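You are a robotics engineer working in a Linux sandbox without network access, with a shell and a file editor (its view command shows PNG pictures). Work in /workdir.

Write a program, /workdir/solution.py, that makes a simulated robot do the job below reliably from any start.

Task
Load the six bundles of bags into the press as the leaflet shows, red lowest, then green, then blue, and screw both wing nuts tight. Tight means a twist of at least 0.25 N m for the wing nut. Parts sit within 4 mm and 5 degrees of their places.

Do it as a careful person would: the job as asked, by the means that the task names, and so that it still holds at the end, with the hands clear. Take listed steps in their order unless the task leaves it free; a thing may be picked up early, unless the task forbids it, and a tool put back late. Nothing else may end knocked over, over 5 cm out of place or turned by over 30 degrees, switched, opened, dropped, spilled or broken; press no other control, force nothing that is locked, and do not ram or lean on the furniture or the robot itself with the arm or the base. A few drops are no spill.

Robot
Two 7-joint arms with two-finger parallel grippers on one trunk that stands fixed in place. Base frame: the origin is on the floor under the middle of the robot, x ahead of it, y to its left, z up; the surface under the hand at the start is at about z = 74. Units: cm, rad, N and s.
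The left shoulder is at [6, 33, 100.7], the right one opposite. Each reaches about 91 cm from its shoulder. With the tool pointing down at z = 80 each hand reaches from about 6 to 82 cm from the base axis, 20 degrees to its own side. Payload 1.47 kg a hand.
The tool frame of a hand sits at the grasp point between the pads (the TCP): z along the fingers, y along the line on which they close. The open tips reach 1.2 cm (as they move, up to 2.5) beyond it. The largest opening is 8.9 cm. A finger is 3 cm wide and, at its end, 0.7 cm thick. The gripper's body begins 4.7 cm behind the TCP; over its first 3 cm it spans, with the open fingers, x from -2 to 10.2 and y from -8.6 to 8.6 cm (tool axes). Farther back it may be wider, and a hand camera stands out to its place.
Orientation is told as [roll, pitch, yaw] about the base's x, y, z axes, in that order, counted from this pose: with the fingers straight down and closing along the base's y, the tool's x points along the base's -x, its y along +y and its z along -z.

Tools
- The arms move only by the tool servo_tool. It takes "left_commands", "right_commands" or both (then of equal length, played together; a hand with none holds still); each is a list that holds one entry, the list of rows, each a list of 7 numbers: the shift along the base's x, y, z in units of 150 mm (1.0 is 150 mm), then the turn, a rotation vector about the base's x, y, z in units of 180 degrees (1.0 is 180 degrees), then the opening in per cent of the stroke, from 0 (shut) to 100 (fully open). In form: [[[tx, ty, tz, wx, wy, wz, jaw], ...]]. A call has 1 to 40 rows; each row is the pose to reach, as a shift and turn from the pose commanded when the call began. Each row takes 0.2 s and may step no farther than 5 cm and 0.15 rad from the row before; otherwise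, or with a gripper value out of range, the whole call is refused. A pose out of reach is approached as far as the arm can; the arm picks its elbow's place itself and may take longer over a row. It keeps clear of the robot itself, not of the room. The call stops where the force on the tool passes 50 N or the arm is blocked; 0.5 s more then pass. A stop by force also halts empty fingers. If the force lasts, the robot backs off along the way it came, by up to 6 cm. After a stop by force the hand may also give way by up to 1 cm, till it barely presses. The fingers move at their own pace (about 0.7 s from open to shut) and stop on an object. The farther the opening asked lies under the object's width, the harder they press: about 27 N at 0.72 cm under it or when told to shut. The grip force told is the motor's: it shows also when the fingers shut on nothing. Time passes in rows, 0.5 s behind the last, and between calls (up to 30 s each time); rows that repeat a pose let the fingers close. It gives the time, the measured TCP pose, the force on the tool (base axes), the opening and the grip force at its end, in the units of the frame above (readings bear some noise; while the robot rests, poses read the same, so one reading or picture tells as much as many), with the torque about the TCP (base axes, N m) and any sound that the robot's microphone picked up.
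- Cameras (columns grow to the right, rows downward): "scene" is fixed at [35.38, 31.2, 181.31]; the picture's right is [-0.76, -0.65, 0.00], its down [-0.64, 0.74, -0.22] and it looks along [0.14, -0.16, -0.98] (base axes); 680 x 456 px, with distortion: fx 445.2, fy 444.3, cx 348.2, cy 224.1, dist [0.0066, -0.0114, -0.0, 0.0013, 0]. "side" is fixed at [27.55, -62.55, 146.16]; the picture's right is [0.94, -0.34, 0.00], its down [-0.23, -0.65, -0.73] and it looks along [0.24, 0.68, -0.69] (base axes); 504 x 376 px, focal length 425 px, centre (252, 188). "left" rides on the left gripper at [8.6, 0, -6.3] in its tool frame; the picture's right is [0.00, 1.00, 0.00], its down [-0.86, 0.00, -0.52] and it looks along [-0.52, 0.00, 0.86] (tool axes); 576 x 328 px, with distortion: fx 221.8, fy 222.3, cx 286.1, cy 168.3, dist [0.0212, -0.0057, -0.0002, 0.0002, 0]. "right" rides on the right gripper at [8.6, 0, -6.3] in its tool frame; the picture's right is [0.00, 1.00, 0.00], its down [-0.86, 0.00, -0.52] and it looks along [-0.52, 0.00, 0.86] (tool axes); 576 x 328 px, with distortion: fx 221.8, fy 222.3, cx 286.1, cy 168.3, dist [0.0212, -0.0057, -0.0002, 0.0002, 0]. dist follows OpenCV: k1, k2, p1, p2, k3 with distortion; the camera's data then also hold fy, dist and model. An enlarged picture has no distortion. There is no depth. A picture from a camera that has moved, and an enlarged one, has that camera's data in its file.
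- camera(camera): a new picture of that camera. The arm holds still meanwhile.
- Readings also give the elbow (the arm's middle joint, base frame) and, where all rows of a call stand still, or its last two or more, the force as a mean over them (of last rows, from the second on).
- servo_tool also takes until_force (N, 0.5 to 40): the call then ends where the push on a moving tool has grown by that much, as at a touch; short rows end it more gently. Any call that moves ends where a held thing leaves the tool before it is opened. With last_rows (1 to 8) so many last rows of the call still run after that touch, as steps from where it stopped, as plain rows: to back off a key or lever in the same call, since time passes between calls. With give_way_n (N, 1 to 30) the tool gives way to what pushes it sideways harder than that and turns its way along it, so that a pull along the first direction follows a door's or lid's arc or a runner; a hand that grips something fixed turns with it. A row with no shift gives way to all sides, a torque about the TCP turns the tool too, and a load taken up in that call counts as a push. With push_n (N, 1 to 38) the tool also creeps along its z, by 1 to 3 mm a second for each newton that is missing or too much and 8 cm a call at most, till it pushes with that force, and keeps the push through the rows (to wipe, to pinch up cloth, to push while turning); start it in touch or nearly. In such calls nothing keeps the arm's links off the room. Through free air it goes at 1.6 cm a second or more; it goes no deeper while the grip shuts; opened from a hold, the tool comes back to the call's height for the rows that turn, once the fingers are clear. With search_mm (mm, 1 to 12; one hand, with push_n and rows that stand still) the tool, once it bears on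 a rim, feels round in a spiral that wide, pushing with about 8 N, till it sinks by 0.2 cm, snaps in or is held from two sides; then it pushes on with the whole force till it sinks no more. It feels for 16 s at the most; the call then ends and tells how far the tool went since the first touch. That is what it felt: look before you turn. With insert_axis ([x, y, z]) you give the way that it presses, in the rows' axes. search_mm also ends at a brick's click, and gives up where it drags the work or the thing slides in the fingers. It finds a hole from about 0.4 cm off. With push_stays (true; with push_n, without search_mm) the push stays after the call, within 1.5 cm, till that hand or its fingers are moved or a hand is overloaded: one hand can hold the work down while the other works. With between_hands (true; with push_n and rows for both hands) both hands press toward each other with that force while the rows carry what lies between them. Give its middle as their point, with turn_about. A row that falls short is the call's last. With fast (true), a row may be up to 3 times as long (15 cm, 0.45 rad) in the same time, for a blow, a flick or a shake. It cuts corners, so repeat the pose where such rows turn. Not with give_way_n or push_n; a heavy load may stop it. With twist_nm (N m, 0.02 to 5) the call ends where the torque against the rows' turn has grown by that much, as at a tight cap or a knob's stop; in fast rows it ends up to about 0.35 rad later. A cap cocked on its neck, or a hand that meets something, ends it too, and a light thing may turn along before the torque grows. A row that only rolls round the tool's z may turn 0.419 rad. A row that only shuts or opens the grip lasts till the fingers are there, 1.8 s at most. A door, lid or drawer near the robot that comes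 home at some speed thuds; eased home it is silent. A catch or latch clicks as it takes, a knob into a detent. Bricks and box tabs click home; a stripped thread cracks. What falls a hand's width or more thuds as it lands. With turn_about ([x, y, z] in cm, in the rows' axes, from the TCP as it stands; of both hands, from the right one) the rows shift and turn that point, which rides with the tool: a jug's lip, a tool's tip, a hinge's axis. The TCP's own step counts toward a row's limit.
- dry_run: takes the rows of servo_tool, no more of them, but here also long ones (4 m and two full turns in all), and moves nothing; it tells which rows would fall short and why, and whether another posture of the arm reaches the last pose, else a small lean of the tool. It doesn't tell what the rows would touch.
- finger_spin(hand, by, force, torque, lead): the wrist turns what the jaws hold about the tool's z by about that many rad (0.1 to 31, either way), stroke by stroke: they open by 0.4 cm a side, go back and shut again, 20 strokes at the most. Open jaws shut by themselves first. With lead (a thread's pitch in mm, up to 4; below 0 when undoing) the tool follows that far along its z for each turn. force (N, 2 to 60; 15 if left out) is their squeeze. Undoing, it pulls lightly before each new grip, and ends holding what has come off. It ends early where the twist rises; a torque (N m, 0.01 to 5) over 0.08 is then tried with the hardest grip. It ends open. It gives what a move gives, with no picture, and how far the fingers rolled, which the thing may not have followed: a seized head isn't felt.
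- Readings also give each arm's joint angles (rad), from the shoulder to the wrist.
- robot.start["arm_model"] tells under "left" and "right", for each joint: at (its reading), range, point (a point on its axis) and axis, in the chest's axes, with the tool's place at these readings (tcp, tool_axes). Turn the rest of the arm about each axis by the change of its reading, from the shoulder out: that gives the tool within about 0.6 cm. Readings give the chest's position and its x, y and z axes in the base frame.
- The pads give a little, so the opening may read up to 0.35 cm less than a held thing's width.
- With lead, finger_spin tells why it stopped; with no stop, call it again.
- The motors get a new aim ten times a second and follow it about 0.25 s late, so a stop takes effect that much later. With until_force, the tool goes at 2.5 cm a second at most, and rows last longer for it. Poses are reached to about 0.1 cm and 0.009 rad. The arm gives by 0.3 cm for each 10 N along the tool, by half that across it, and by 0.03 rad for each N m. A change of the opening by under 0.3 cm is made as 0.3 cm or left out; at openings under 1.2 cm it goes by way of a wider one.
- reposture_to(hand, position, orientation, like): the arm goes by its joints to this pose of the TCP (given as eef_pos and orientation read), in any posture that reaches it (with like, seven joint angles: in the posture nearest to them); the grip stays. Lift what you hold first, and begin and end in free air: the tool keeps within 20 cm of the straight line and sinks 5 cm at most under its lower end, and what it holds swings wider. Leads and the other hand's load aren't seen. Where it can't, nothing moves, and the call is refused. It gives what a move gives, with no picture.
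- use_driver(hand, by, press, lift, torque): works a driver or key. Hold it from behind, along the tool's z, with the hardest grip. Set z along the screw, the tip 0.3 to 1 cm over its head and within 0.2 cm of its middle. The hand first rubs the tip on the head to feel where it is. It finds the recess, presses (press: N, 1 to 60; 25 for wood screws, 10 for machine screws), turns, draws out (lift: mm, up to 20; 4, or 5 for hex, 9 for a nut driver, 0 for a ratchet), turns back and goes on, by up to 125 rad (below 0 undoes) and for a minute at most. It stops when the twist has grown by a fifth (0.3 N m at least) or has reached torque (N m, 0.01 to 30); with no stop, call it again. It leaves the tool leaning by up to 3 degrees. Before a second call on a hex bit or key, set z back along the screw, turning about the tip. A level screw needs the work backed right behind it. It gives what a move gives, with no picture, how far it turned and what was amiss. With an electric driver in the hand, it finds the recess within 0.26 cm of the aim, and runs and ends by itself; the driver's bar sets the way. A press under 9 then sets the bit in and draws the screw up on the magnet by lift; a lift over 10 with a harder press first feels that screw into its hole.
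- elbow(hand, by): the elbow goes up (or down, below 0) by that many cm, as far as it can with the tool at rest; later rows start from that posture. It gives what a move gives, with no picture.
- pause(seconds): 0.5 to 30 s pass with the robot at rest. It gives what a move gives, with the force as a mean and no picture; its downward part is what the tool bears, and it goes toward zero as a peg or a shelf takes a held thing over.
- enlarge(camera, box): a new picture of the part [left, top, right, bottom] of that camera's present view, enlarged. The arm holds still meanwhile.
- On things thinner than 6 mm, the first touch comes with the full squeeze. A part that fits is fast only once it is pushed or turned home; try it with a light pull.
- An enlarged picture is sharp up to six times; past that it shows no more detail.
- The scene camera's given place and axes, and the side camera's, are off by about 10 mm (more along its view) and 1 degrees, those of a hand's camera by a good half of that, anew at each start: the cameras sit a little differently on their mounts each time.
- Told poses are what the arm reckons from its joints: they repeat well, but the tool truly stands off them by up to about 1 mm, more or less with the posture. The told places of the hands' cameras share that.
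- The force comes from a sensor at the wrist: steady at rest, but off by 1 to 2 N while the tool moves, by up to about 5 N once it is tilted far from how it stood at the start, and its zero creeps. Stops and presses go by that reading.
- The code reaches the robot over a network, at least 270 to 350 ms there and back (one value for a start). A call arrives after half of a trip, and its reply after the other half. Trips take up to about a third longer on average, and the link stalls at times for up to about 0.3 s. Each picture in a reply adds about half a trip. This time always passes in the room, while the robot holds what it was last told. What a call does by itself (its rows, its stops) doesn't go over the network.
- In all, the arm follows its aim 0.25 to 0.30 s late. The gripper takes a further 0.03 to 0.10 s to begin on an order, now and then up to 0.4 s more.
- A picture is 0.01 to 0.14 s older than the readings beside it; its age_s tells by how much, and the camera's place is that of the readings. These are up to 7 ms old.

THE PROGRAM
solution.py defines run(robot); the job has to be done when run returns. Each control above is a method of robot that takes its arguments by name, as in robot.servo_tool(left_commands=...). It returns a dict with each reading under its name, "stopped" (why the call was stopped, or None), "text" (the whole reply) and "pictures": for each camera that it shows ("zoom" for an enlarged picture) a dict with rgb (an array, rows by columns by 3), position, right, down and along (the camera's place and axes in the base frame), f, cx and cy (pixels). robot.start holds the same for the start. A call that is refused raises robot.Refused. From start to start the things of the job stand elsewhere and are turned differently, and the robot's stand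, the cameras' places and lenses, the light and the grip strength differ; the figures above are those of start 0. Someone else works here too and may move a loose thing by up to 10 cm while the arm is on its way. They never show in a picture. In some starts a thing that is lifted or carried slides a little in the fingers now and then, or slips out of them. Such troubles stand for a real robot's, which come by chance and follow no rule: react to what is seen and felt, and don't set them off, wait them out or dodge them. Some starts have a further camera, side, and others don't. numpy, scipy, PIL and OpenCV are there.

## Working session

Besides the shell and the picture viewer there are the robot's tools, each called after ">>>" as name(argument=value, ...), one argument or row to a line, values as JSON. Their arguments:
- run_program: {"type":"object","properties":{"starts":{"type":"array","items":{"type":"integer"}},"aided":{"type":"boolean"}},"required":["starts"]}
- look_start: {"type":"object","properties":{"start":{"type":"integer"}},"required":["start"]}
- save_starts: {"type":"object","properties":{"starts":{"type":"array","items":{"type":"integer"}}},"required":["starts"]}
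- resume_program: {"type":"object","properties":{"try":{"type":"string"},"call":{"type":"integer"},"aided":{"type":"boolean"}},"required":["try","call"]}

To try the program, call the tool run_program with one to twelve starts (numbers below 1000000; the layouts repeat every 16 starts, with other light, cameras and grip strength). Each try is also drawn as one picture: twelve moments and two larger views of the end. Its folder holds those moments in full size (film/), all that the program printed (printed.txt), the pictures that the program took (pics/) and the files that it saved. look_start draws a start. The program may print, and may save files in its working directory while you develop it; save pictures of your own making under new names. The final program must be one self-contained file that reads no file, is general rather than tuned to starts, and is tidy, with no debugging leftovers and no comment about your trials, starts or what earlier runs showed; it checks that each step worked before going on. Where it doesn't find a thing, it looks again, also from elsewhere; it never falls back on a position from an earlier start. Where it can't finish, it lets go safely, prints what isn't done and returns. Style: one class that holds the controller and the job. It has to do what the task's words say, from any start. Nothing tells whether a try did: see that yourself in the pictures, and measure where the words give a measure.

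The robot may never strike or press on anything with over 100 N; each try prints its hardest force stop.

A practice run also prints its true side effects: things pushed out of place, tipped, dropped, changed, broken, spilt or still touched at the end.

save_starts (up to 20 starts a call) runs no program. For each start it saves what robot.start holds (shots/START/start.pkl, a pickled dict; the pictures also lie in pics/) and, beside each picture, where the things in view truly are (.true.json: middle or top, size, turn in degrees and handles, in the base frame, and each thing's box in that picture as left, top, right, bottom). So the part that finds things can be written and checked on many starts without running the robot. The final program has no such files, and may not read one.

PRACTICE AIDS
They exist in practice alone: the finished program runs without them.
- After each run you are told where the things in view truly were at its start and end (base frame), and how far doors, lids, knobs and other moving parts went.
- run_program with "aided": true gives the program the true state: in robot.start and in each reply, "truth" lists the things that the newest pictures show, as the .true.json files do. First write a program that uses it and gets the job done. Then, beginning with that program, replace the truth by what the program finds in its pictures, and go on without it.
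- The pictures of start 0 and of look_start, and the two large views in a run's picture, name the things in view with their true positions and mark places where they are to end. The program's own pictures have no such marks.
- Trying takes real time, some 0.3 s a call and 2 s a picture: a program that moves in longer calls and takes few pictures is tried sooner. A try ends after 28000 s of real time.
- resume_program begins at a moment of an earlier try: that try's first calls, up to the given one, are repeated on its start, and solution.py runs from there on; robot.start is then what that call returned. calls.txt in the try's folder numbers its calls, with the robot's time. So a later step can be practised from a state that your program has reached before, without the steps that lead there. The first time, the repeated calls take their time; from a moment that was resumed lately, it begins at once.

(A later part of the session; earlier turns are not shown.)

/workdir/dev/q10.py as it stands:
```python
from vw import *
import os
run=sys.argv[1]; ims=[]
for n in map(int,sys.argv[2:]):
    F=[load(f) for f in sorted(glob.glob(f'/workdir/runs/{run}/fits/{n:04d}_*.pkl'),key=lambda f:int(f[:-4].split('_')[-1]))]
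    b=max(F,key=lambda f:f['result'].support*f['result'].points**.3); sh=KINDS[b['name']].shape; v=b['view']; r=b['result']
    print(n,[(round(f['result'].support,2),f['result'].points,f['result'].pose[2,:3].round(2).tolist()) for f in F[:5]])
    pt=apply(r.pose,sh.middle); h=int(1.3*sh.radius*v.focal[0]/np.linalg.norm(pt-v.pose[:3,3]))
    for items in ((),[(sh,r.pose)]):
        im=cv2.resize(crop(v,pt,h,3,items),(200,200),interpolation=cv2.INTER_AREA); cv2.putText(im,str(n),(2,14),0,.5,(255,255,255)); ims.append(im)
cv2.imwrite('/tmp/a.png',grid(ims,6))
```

```bash
cd /workdir/dev; python q10.py 027_start73 80 85 88 91 94 97
```

```text
80 [(np.float64(0.86), 94, [-0.0, 0.01, 1.0])]
85 [(np.float64(0.28), 121, [-0.03, -0.01, 1.0]), (np.float64(0.26), 58, [0.53, 0.2, 0.82])]
88 [(np.float64(0.57), 104, [0.38, 0.15, 0.91]), (np.float64(0.4), 55, [0.5, 0.18, 0.85])]
91 [(np.float64(0.37), 107, [0.05, 0.02, 1.0]), (np.float64(0.19), 115, [0.57, 0.21, 0.8])]
94 [(np.float64(0.28), 102, [0.08, 0.03, 1.0]), (np.float64(0.23), 117, [0.61, 0.23, 0.76])]
97 [(np.float64(0.36), 105, [0.04, 0.01, 1.0]), (np.float64(0.24), 123, [0.26, 0.1, 0.96])]
```

View /tmp/a.png

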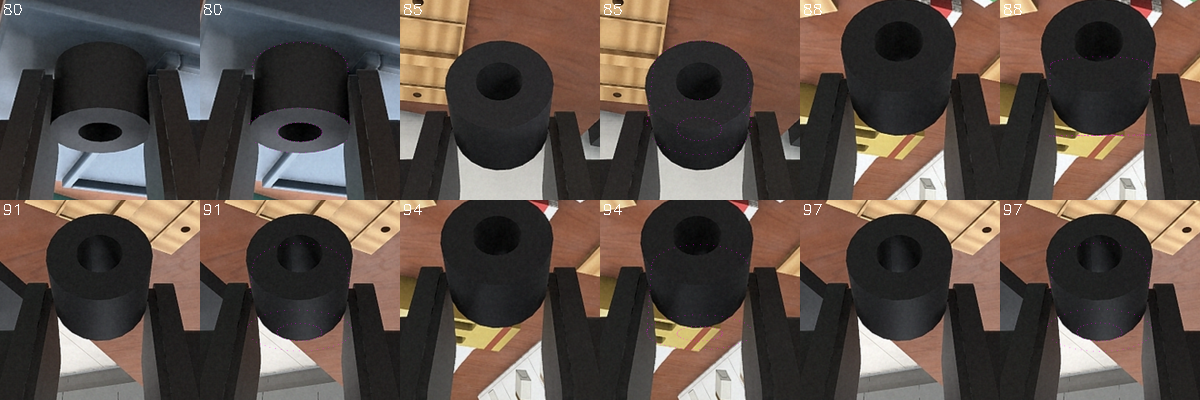

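```bash
cd /workdir/dev; W=170 ./lg 027_start67 622 680 | grep -v "^## dump" | cut -c1-170 | grep -v "fit nut sup 0.[0-6]" | head -90
```

```text
622 t=1392.1 r p=[ 83.95 -29.11 85.01] F=[ 0.4 0. -1.3] T=[ 0. -0.03 -0.01] gap=4.91 g=25.8
623 t=1394.5 r p=[ 79.96 -29.24 104.01] F=[ 0.2 -0.1 -0.7] T=[ 0.01 -0.03 0.01] gap=3.92 g=0.0 STOP stopped in row 8 (right hand): the held thing left the tool; the comma
 | heard: thud
## MISHAP stopped in row 8 (right hand): the held thing left the tool; the commanded pose is now the measured one
624 pause {seconds: 1.0} t=1396.4 r p=[ 79.97 -29.24 104.02] F=[ 0.3 -0.1 -0.8] T=[ 0.01 -0.04 0.01] gap=3.92 g=0.1
625 t=1397.8 r p=[ 79.97 -29.24 104.02] F=[ 0.2 -0.1 -0.9] T=[ 0.01 -0.05 0.01] gap=5.51 g=0.1
626 t=1399.3 r p=[ 79.97 -29.24 104.01] F=[ 0.2 -0.1 -0.8] T=[ 0.01 -0.03 0.01] gap=5.51 g=0.0
627 t=1400.8 r p=[ 79.86 -29.3 104.01] F=[ 0.1 -0.1 -0.8] T=[ 0.01 -0.05 0. ] gap=8.88 g=0.1
628 reposture_to {hand: right} t=1402.3 r p=[ 75.37 -28.97 105.04] F=[ 0.2 0. -0.5] T=[ 0. -0.02 -0.01] gap=8.88 g=0.0
629 camera {camera: right}
## fit nut sup 0.82 n 257 moved [ 0.23 0.06 -0. ] [-0. 0. 4.4] vs truth [ 22.87 -39.73 -17.25] yaw -115.6/126.0
## fit nut sup 0.85 n 258 moved [ 0.2 0.01 -0.01] [ 0. -0. 6.7] vs truth [ 22.84 -39.79 -17.26] yaw -113.2/126.0
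## fit nut sup 0.88 n 257 moved [ 0.22 -0.05 -0. ] [ 0. -0. -0.2] vs truth [ 22.86 -39.85 -17.25] yaw -120.2/126.0
## fit nut sup 0.84 n 236 moved [ 0.23 -0.04 -0.01] [-0. 0. 2.2] vs truth [ 22.87 -39.84 -17.4 ] yaw -117.8/126.0
## fit nut sup 0.72 n 262 moved [ 0.85 -0.5 -0.01] [-0. 0. 4.1] vs truth [ 11.74 -24.3 -16.6 ] yaw 89.1/126.0
## fit nut sup 0.70 n 241 moved [0.01 0.04 0.12] [ 1.8 4.4 -2. ] vs truth [ 9.6 -41.7 -16.73] yaw 137.1/126.0
## fit nut sup 0.70 n 241 moved [0.01 0.04 0.12] [ 1.8 4.4 -2. ] vs truth [ 9.6 -41.7 -16.73] yaw 137.1/126.0
## fit nut sup 0.73 n 248 moved [-0.07 0.29 0. ] [ 0. -0. 0.4] vs truth [ 9.58 -20.27 -16.85] yaw 40.4/126.0
## fit nut sup 0.77 n 247 moved [-0.02 0.25 0. ] [-0. -0. -7.2] vs truth [ 9.64 -20.31 -16.85] yaw 32.8/126.0
## fit nut sup 0.79 n 242 moved [ 0.01 -0.01 0.09] [-2.9 4. -1.9] vs truth [ 9.64 -20.32 -16.76] yaw 30.9/126.0
## fit nut sup 0.79 n 242 moved [ 0.01 -0.01 0.09] [-2.9 4. -1.9] vs truth [ 9.64 -20.32 -16.76] yaw 30.9/126.0
## fit nut sup 0.76 n 226 moved [ 0.5 -0.84 -0.01] [ 0. -0. 9.4] vs truth [ 9.65 -26.65 -16.86] yaw 49.4/126.0
## fit nut sup 0.72 n 67 moved [-0.86 -0.18 0.01] [-0. -0. 1.8] vs truth [ -1.21 -18.23 -5.38] yaw 1.8/126.0
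630 t=1418.3 r p=[ 75.4 -28.98 105. ] F=[ 0.2 -0.1 -0.8] T=[ 0. -0.03 0. ] gap=5.99 g=0.2
631 reposture_to {hand: right} t=1422.1 r p=[ 83.18 -29.85 104.07] F=[ 0.1 -0.2 -0.1] T=[ 0.01 -0.02 0. ] gap=5.99 g=0.1
632 t=1424.6 r p=[ 87.19 -29.72 84.61] F=[ 0.2 -0.5 -0.1] T=[0.05 0.01 0.04] gap=5.99 g=0.1
633 enlarge {camera: right, box: [137, 28, 425, 192]}
## fit nut sup 0.90 n 264 moved [-0.09 -0.06 -0.04] [ 0.1 -0.1 -0.1] vs truth [ 22.78 -39.9 -17.29] yaw -120.3/126.0
634 t=1426.8 r p=[ 87.04 -29.78 84.71] F=[ 0.1 -0.3 -0.2] T=[ 0.04 -0.01 0. ] gap=5.99 g=0.1
635 {until_force: 2.5} t=1431.0 r p=[ 87.1 -29.82 76.64] F=[ 0. -0.4 0. ] T=[ 0.04 -0.01 0.02] gap=5.99 g=0.0
636 enlarge {camera: right, box: [138, 141, 426, 305]}
## fit nut sup 0.77 n 259 moved [ 0.02 -0.08 -0.06] [ 0.1 -0.2 -2.3] vs truth [ 22.79 -39.98 -17.31] yaw -122.6/126.0
637 t=1434.9 r p=[ 87.36 -29.77 77.44] F=[-0.4 -0.4 1.1] T=[ 0.05 -0.03 0.02] gap=3.75 g=0.0 STOP stopped in row 2 (right hand): the held thing left the tool; the command
## MISHAP stopped in row 2 (right hand): the held thing left the tool; the commanded pose is now the measured one
638 pause {seconds: 1.0} t=1436.7 r p=[ 87.35 -29.78 77.43] F=[ 0.3 -0.3 0.9] T=[ 0.06 -0.03 0.01] gap=3.75 g=0.0
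639 t=1438.2 r p=[ 87.37 -29.78 77.34] F=[-0.1 -0.4 -0.2] T=[ 0.04 -0.03 0.03] gap=5.37 g=0.0
640 t=1440.5 r p=[ 87.37 -29.81 84.74] F=[-0.1 -0.3 -0.1] T=[ 0.03 -0.01 0.01] gap=5.37 g=0.1
641 t=1442.9 r p=[ 83.12 -29.88 104.01] F=[ 0.1 -0.4 -0.2] T=[ 0.04 -0.01 0.02] gap=5.37 g=0.0
642 t=1444.3 r p=[ 83.12 -29.89 103.98] F=[ 0. -0.2 -0.1] T=[ 0.01 -0.01 0.01] gap=8.88 g=0.0
643 reposture_to {hand: right} t=1448.1 r p=[ 82.81 -29.49 105.03] F=[ 0.3 -0.4 -0.9] T=[ 0.05 -0.03 0.02] gap=8.88 g=0.1
644 camera {camera: right}
## fit nut sup 0.96 n 218 moved [-0.06 0.09 -0. ] [-0. 0. -2.5] vs truth [ 23.58 -39.21 -17.25] yaw -112.5/126.0
## fit nut sup 0.94 n 254 moved [-0.05 0.03 -0. ] [-0. 0. -4.1] vs truth [ 23.59 -39.26 -17.25] yaw -114.1/126.0
## fit nut sup 0.97 n 252 moved [-0.05 0.03 -0. ] [ 0. -0. -4.6] vs truth [ 23.59 -39.27 -17.25] yaw -114.6/126.0
## fit nut sup 0.81 n 236 moved [-0.07 0.02 -0. ] [ 0. 0. -5.2] vs truth [ 23.57 -39.28 -17.4 ] yaw -115.2/126.0
## fit nut sup 0.79 n 199 moved [-0.21 -0.26 -0.27] [ 1.9 -31.5 -9.4] vs truth [ 10.37 -26.82 -16.87] yaw 12.9/126.0
## fit nut sup 0.81 n 190 moved [-0.02 0.03 -0.1 ] [-1.2 -1. -0.8] vs truth [ 10.35 -26.79 -16.97] yaw 12.8/126.0
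## fit nut sup 0.71 n 258 moved [0.08 0.25 0.12] [ 15.1 -5. -11.2] vs truth [ 11.46 -27.34 -16.19] yaw 10.3/126.0
## fit nut sup 0.77 n 273 moved [0.3 0.34 0.1 ] [-3.4 15.4 -4.7] vs truth [ 12.23 -29.91 -16.49] yaw 89.8/126.0
## fit nut sup 0.79 n 273 moved [-0.01 -0.62 -0.02] [-1.1 0.1 0.3] vs truth [ 12.22 -30.53 -16.52] yaw 90.2/126.0
## fit nut sup 0.72 n 223 moved [-0.16 0.19 0.15] [15.7 10.3 3.6] vs truth [ 9.77 -26.63 -16.71] yaw 50.4/126.0
## fit nut sup 0.72 n 223 moved [-0.16 0.19 0.15] [15.7 10.3 3.6] vs truth [ 9.77 -26.63 -16.71] yaw 50.4/126.0
645 t=1461.0 r p=[ 82.8 -29.5 105.03] F=[ 0.2 -0.3 -0.8] T=[ 0.04 -0.05 0.01] gap=5.97 g=0.0
646 reposture_to {hand: right} t=1462.8 r p=[ 83.68 -29.23 103.96] F=[ 0. -0.5 -0.5] T=[ 0.03 -0.04 0.04] gap=5.97 g=0.1
647 t=1465.2 r p=[ 87.62 -29.13 84.71] F=[ 0. -0.5 -0.2] T=[ 0.04 -0.02 0.03] gap=5.97 g=0.1
648 enlarge {camera: right, box: [139, 139, 427, 303]}
## fit nut sup 0.96 n 224 moved [ 0.09 -0.03 -0.03] [ 0. 0.1 -0.9] vs truth [ 23.69 -39.3 -17.28] yaw -115.5/126.0
## fit nut sup 0.76 n 249 moved [ 0.13 0.03 -0. ] [ 0. 0.1 -0.2] vs truth [ 23.73 -39.24 -17.25] yaw -114.8/126.0
## fit nut sup 0.88 n 249 moved [ 0.09 -0.07 0. ] [ 0.1 0. -0.2] vs truth [ 23.68 -39.34 -17.25] yaw -114.7/126.0
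## MISHAP the nut has rolled
649 pause {seconds: 1.0} t=1467.9 r p=[ 87.62 -29.14 84.72] F=[ 0.1 -0.4 -0.2] T=[0.03 0. 0.02] gap=5.97 g=0.1
650 t=1470.3 r p=[ 83.61 -29.24 104.03] F=[-0.1 -0.5 -0.2] T=[ 0.05 -0.03 0.04] gap=5.97 g=0.0
651 t=1473.0 r p=[ 83.62 -29.23 103.99] F=[ 0. -0.4 -0.2] T=[ 0.04 -0.03 0.03] gap=5.97 g=0.0
652 reposture_to {hand: right} t=1477.5 r p=[ 84.35 -29.6 103.97] F=[-0.1 -0.3 -0.3] T=[ 0.02 -0.03 0.03] gap=5.97 g=0.0
653 t=1480.1 r p=[ 88.41 -29.32 84.98] F=[ 0. -0.4 -0.2] T=[ 0.02 -0.01 0.03] gap=5.97 g=0.1
654 enlarge {camera: right, box: [135, 8, 423, 172]}
## fit nut sup 0.86 n 263 moved [-0.09 -0.11 -0.04] [ 0.1 -0.1 -0. ] vs truth [ 23.59 -39.41 -17.29] yaw -115.5/126.0
## MISHAP the nut has rolled
655 pause {seconds: 1.0} t=1482.8 r p=[ 88.41 -29.33 84.99] F=[ 0.1 -0.3 -0.2] T=[0.02 0. 0.02] gap=5.97 g=0.1
656 t=1485.3 r p=[ 84.32 -29.59 104.05] F=[ 0.2 -0.4 -0.4] T=[0.04 0. 0.02] gap=5.97 g=0.1
657 t=1486.8 r p=[ 84.32 -29.59 104.01] F=[ 0.2 -0.4 -0.2] T=[0.04 0. 0.02] gap=5.97 g=0.2
658 reposture_to {hand: right} t=1491.3 r p=[ 83.64 -29.45 103.98] F=[ 0.1 -0.4 -0.4] T=[ 0.03 -0.02 0.02] gap=5.97 g=0.1
659 t=1493.9 r p=[ 87.67 -29.13 84.69] F=[ 0.1 -0.4 -0.1] T=[ 0.04 -0.01 0.02] gap=5.97 g=0.2
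660 enlarge {camera: right, box: [141, 139, 429, 303]}
## fit nut sup 0.94 n 224 moved [ 0.11 0.08 -0.03] [ 0. 0.1 -0.1] vs truth [ 23.7 -39.33 -17.28] yaw -115.6/126.0
## fit nut sup 0.73 n 249 moved [ 0.15 0.15 -0. ] [0. 0.1 0.7] vs truth [ 23.74 -39.26 -17.25] yaw -114.8/126.0
## fit nut sup 0.91 n 249 moved [ 0.12 0.06 -0.01] [0.1 0. 1.1] vs truth [ 23.71 -39.35 -17.26] yaw -114.4/126.0
## MISHAP the nut has rolled
661 pause {seconds: 1.0} t=1496.5 r p=[ 87.67 -29.14 84.68] F=[ 0.1 -0.4 -0.1] T=[ 0.04 -0.01 0.02] gap=5.97 g=0.1
662 t=1498.9 r p=[ 83.59 -29.37 104.06] F=[ 0.1 -0.4 -0.4] T=[ 0.03 -0.04 0.01] gap=5.97 g=0.0
663 t=1501.4 r p=[ 83.6 -29.37 104.03] F=[ 0.2 -0.4 -0.4] T=[ 0.03 -0.02 0.01] gap=5.97 g=0.1
664 reposture_to {hand: right} t=1506.0 r p=[ 84.37 -29.6 103.93] F=[-0.1 -0.3 -0.6] T=[ 0.01 -0.04 0.02] gap=5.97 g=0.0
665 t=1508.5 r p=[ 88.33 -29.39 85. ] F=[-0.2 -0.5 -0.5] T=[ 0.04 -0.05 0.04] gap=5.97 g=0.1
666 enlarge {camera: right, box: [136, 9, 424, 173]}
## fit nut sup 0.88 n 263 moved [-0.21 -0.05 -0.07] [ 0.1 -0.1 -0.1] vs truth [ 23.49 -39.38 -17.32] yaw -115.7/126.0
## MISHAP the nut has rolled
667 pause {seconds: 1.0} t=1511.2 r p=[ 88.39 -29.41 85.07] F=[ 0. -0.3 -0.3] T=[ 0.03 -0.03 0.02] gap=5.97 g=0.1
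668 t=1513.7 r p=[ 84.4 -29.6 104.03] F=[ 0.1 -0.4 -0.3] T=[ 0.04 -0.01 0.01] gap=5.97 g=0.1
669 t=1515.1 r p=[ 84.41 -29.61 104.01] F=[ 0. -0.3 -0.2] T=[ 0.03 -0.02 0.02] gap=5.97 g=0.1
670 reposture_to {hand: right} t=1519.6 r p=[ 83.61 -29.33 104.05] F=[-0.2 -0.2 -0.2] T=[ 0.02 -0.04 0.02] gap=5.97 g=0.0
```

```bash
cd /workdir/dev; W=150 ./lg 027_start71 660 945 | grep -E "MISHAP|TESTDROP|heard|height|g=[1-9][0-9]?\.[0-9]" | awk '{print}' | cut -c1-130 | sed -e 's/T=\[[^]]*\]//' | head -100
```

```text
660 reposture_to {hand: right} t=1560.5 r p=[59.11 -5.49 97.3 ] F=[ 1.1 0.5 -0.3]  gap=2.75 g=21.7
661 reposture_to {hand: right} t=1563.8 r p=[ 62.01 -1.21 104.01] F=[ 1. -0.6 -0.5]  gap=2.75 g=22.3
663 t=1566.0 r p=[61.87 -1.24 97.48] F=[ 0.9 -0.5 -0.5]  gap=2.75 g=21.8
665 t=1568.3 r p=[64.07 -4. 97.46] F=[ 1.2 -0.5 -0.3]  gap=2.75 g=21.5
666 {until_force: 2.5} t=1571.4 r p=[64.17 -4.01 94.89] F=[ 1. -0.6 -0.3]  gap=2.75 g=22.0 TOUCH r8
## height 1.47
667 t=1573.0 r p=[64.02 -3.9 95.51] F=[ 1.2 -0.5 -0.7]  gap=2.75 g=21.5
668 {until_force: 2.5} t=1577.3 r p=[64.04 -3.98 93.31] F=[ 1. -0.7 -0.2]  gap=2.75 g=22.3
## height -0.11
## MISHAP the nut has rolled
687 t=1612.9 r p=[ 63.75 -36.87 76.61] F=[0.7 0.1 0. ]  gap=4.92 g=25.6
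688 t=1615.2 r p=[ 63.73 -36.87 79.57] F=[ 0.7 0.4 -0.5]  gap=4.92 g=26.0
689 t=1617.2 r p=[ 63.77 -36.86 84.6 ] F=[ 1.2 0.5 -0.5]  gap=4.92 g=26.0
## TESTDROP nut 0.37
 | heard: thud
## MISHAP test drop
704 t=1658.5 r p=[ 58.83 -30.85 77.2 ] F=[ 2.7 -1.6 8.4]  gap=3.67 g=7.5
## MISHAP the nut is not in the fingers
705 pause {seconds: 1.0} t=1660.3 r p=[ 58.83 -30.85 77.2 ] F=[ 2.5 -1.6 8.6]  gap=3.67 g=7.1
## MISHAP the nut has rolled
724 t=1714.3 r p=[ 58.39 -30.33 77.25] F=[ 1.8 -0.9 9.6]  gap=3.73 g=7.8
## MISHAP the nut is not in the fingers
725 pause {seconds: 1.0} t=1716.1 r p=[ 58.37 -30.31 77.25] F=[ 1.3 -0.8 9.9]  gap=3.73 g=7.9
739 t=1759.3 r p=[ 58.16 -29.88 76.77] F=[ 1.4 -0.5 4.5]  gap=4.85 g=26.6
740 t=1761.6 r p=[ 58.1 -29.83 79.57] F=[0.8 0.1 0.1]  gap=4.85 g=26.6
741 t=1763.7 r p=[ 58.18 -29.86 84.67] F=[0.8 0.2 0.1]  gap=4.85 g=26.4
 | heard: thud
## MISHAP stopped in row 6 (right hand): the held thing left the tool; the commanded pose is now the measured one
756 t=1807.1 r p=[ 55.24 -37.88 77.02] F=[0.4 1.5 5.5]  gap=4.72 g=22.5
## MISHAP stopped in row 4 (right hand): the held thing left the tool; the commanded pose is now the measured one
## MISHAP the nut has rolled
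777 t=1863.2 r p=[ 54.73 -38.42 76.78] F=[0.6 0. 2.3]  gap=4.85 g=24.9
## MISHAP stopped in row 3 (right hand): the held thing left the tool; the commanded pose is now the measured one
793 t=1907.1 r p=[ 54.17 -38.62 76.76] F=[2.1 0.9 1.6]  gap=4.85 g=25.6
794 t=1909.4 r p=[ 54.12 -38.6 79.67] F=[ 1.4 0.1 -0.5]  gap=4.85 g=25.4
795 t=1911.4 r p=[ 54.16 -38.65 84.72] F=[ 1.4 0.4 -0.8]  gap=4.85 g=25.3
796 t=1913.9 r p=[ 54.05 -38.6 103.95] F=[ 1.5 0.2 -0.6]  gap=4.85 g=25.1
797 reposture_to {hand: right} t=1916.5 r p=[ 53.11 -21.8 100.66] F=[ 1.2 0.7 -0.6]  gap=4.85 g=25.4
798 reposture_to {hand: right} t=1919.3 r p=[ 39.49 4.52 104.08] F=[1. 0.9 0.7]  gap=4.85 g=24.9
800 t=1922.3 r p=[39.58 4.33 84.72] F=[1. 0.8 0.6]  gap=4.85 g=25.7
801 {until_force: 2.5} t=1927.5 r p=[39.57 4.44 76.76] F=[0.9 0.8 1.3]  gap=4.85 g=24.8 TOUCH r10
## height 0.01
814 t=1955.8 l p=[39.34 4.55 76.73] F=[-1. -0.8 2.1]  gap=4.85 g=26.1
815 t=1958.0 l p=[39.28 4.54 79.7 ] F=[-0.8 -1.3 -1.5]  gap=4.85 g=26.3
816 t=1960.1 l p=[39.34 4.55 84.69] F=[-1.1 -1.3 -1.4]  gap=4.85 g=26.1
817 t=1962.5 l p=[ 39.29 4.69 104.03] F=[-1. -1.3 -1.4]  gap=4.85 g=26.2
 | heard: thud
## MISHAP stopped (left hand): the held thing left the tool; the commanded pose is now the measured one
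832 t=2008.8 r p=[47.33 1.83 76.71] F=[1.8 1.6 2. ]  gap=4.85 g=24.9
833 t=2011.1 r p=[47.4 1.82 79.64] F=[ 0.9 0.6 -0.6]  gap=4.85 g=25.4
834 t=2013.1 r p=[47.38 1.75 84.59] F=[ 0.8 0.6 -0.8]  gap=4.85 g=25.6
## TESTDROP nut 0.38
 | heard: thud
## MISHAP test drop
850 t=2064.2 r p=[ 52.28 -36.63 76.31] F=[0.8 0.5 1. ]  gap=4.85 g=24.8
851 t=2066.4 r p=[ 52.24 -36.62 79.29] F=[ 0.8 0.6 -0.7]  gap=4.85 g=24.8
852 t=2068.5 r p=[ 52.23 -36.65 84.26] F=[ 1.1 0.8 -0.4]  gap=4.85 g=25.3
853 t=2070.9 r p=[ 51.96 -36.71 104.01] F=[ 0.7 0.8 -0.4]  gap=4.85 g=25.3
854 {until_force: 8} t=2076.4 r p=[ 53.29 -26.63 102.07] F=[ 1.2 0.8 -0.4]  gap=4.85 g=25.5
855 {until_force: 8} t=2080.7 r p=[ 54.46 -18. 102.38] F=[1.6 1.2 0.3]  gap=4.85 g=24.9
856 {until_force: 8} t=2084.3 r p=[ 56.26 -11.54 103.66] F=[1.4 1.3 0.6]  gap=4.85 g=24.9
857 {until_force: 8} t=2087.1 r p=[ 58.66 -7.45 105.01] F=[1.7 1.2 0.9]  gap=4.85 g=25.0
858 {until_force: 8} t=2089.3 r p=[ 61.31 -5.39 105.47] F=[1.9 1.4 1.1]  gap=4.85 g=25.1
859 {until_force: 8} t=2091.5 r p=[ 63.99 -5.45 103.92] F=[1.9 0.8 1.1]  gap=4.85 g=24.9
861 t=2094.0 r p=[63.88 -5.6 96.13] F=[1.8 1. 1.3]  gap=4.85 g=25.7
863 t=2096.0 r p=[63.74 -5.68 96.13] F=[1.9 0.9 1.5]  gap=4.85 g=24.9
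864 {until_force: 2.5} t=2100.5 r p=[63.68 -5.74 92.52] F=[2. 0.7 1.3]  gap=4.85 g=25.6
## height -0.1
877 t=2138.7 r p=[56.25 8.58 76.83] F=[-0.6 1.3 0. ]  gap=1.8 g=27.9
878 t=2140.2 r p=[56.26 8.49 76.94] F=[-1.3 0.3 -1.1]  gap=1.8 g=27.6
879 {until_force: 6} t=2143.1 r p=[54.67 13.25 77.06] F=[ 1.1 0.4 -0.3]  gap=1.8 g=27.6
896 t=2192.9 r p=[54.98 13.26 77.02] F=[1.2 0.2 0. ]  gap=1.88 g=27.3
897 t=2195.1 r p=[55. 13.26 80.05] F=[ 1.1 0.8 -0.4]  gap=1.88 g=27.6
898 t=2197.2 r p=[54.99 13.24 85.06] F=[ 1.4 0.3 -0.6]  gap=1.88 g=26.9
899 t=2199.6 r p=[ 54.9 13.43 104.03] F=[ 1.2 0.5 -0.3]  gap=1.88 g=26.9
900 reposture_to {hand: right} t=2201.5 r p=[ 63.7 12.75 104.01] F=[ 1.2 0.7 -0.4]  gap=1.88 g=28.1
902 t=2203.7 r p=[63.61 12.69 97.62] F=[ 1.5 0.6 -0.5]  gap=1.88 g=27.4
904 t=2206.0 r p=[65.24 13.1 97.74] F=[ 1.6 0.5 -0.8]  gap=1.88 g=27.4
905 {until_force: 2.5} t=2209.2 r p=[65.15 13.12 95.2 ] F=[1.2 0.7 0.3]  gap=1.88 g=27.6 TOUCH r9
## height 0.94
906 t=2210.9 r p=[65.16 13.2 95.74] F=[ 1.3 0.6 -0.8]  gap=1.88 g=27.8
907 {until_force: 2.5} t=2213.4 r p=[65.08 13.14 95.2 ] F=[1.4 0.5 0.4]  gap=1.88 g=27.8 TOUCH r9
## height 0.94
908 t=2215.1 r p=[65.27 12.97 95.77] F=[ 1.2 0.8 -0.5]  gap=1.88 g=27.7
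909 {until_force: 2.5} t=2217.6 r p=[65.06 12.98 95.15] F=[0.8 0.6 0.1]  gap=1.88 g=28.1 TOUCH r8
## height 0.89
910 t=2219.4 r p=[65.36 13.23 95.81] F=[ 1.7 0.7 -0.7]  gap=1.88 g=27.6
911 {until_force: 2.5} t=2221.8 r p=[65.33 13.22 95.21] F=[1.1 0.5 0.8]  gap=1.88 g=27.3 TOUCH r8
## height 0.95
912 t=2223.7 r p=[64.96 13.11 95.75] F=[ 1.4 0.8 -0.7]  gap=1.88 g=27.6
913 {until_force: 2.5} t=2226.4 r p=[65.01 13.07 95.07] F=[ 0.8 0.6 -0.5]  gap=1.88 g=27.6 TOUCH r9
## height 0.81
914 t=2228.2 r p=[65.43 12.98 95.7 ] F=[ 1. 0.9 -0.5]  gap=1.88 g=27.6
915 {until_force: 2.5} t=2230.8 r p=[65.32 12.96 95.19] F=[1.3 0.6 0.6]  gap=1.88 g=27.6 TOUCH r9
## height 0.93
916 t=2232.6 r p=[65.15 13.38 95.74] F=[ 1.3 0.8 -0.5]  gap=1.88 g=27.7
917 {until_force: 2.5} t=2235.2 r p=[65.12 13.29 95.2 ] F=[1.1 0.2 0.4]  gap=1.88 g=27.9 TOUCH r9
## height 0.94
918 t=2237.1 r p=[65.02 12.86 95.71] F=[ 1.4 0.8 -0.7]  gap=1.88 g=27.9
919 {until_force: 2.5} t=2239.6 r p=[65.08 12.98 95.16] F=[0.5 0.9 0.1]  gap=1.88 g=27.7 TOUCH r9
```

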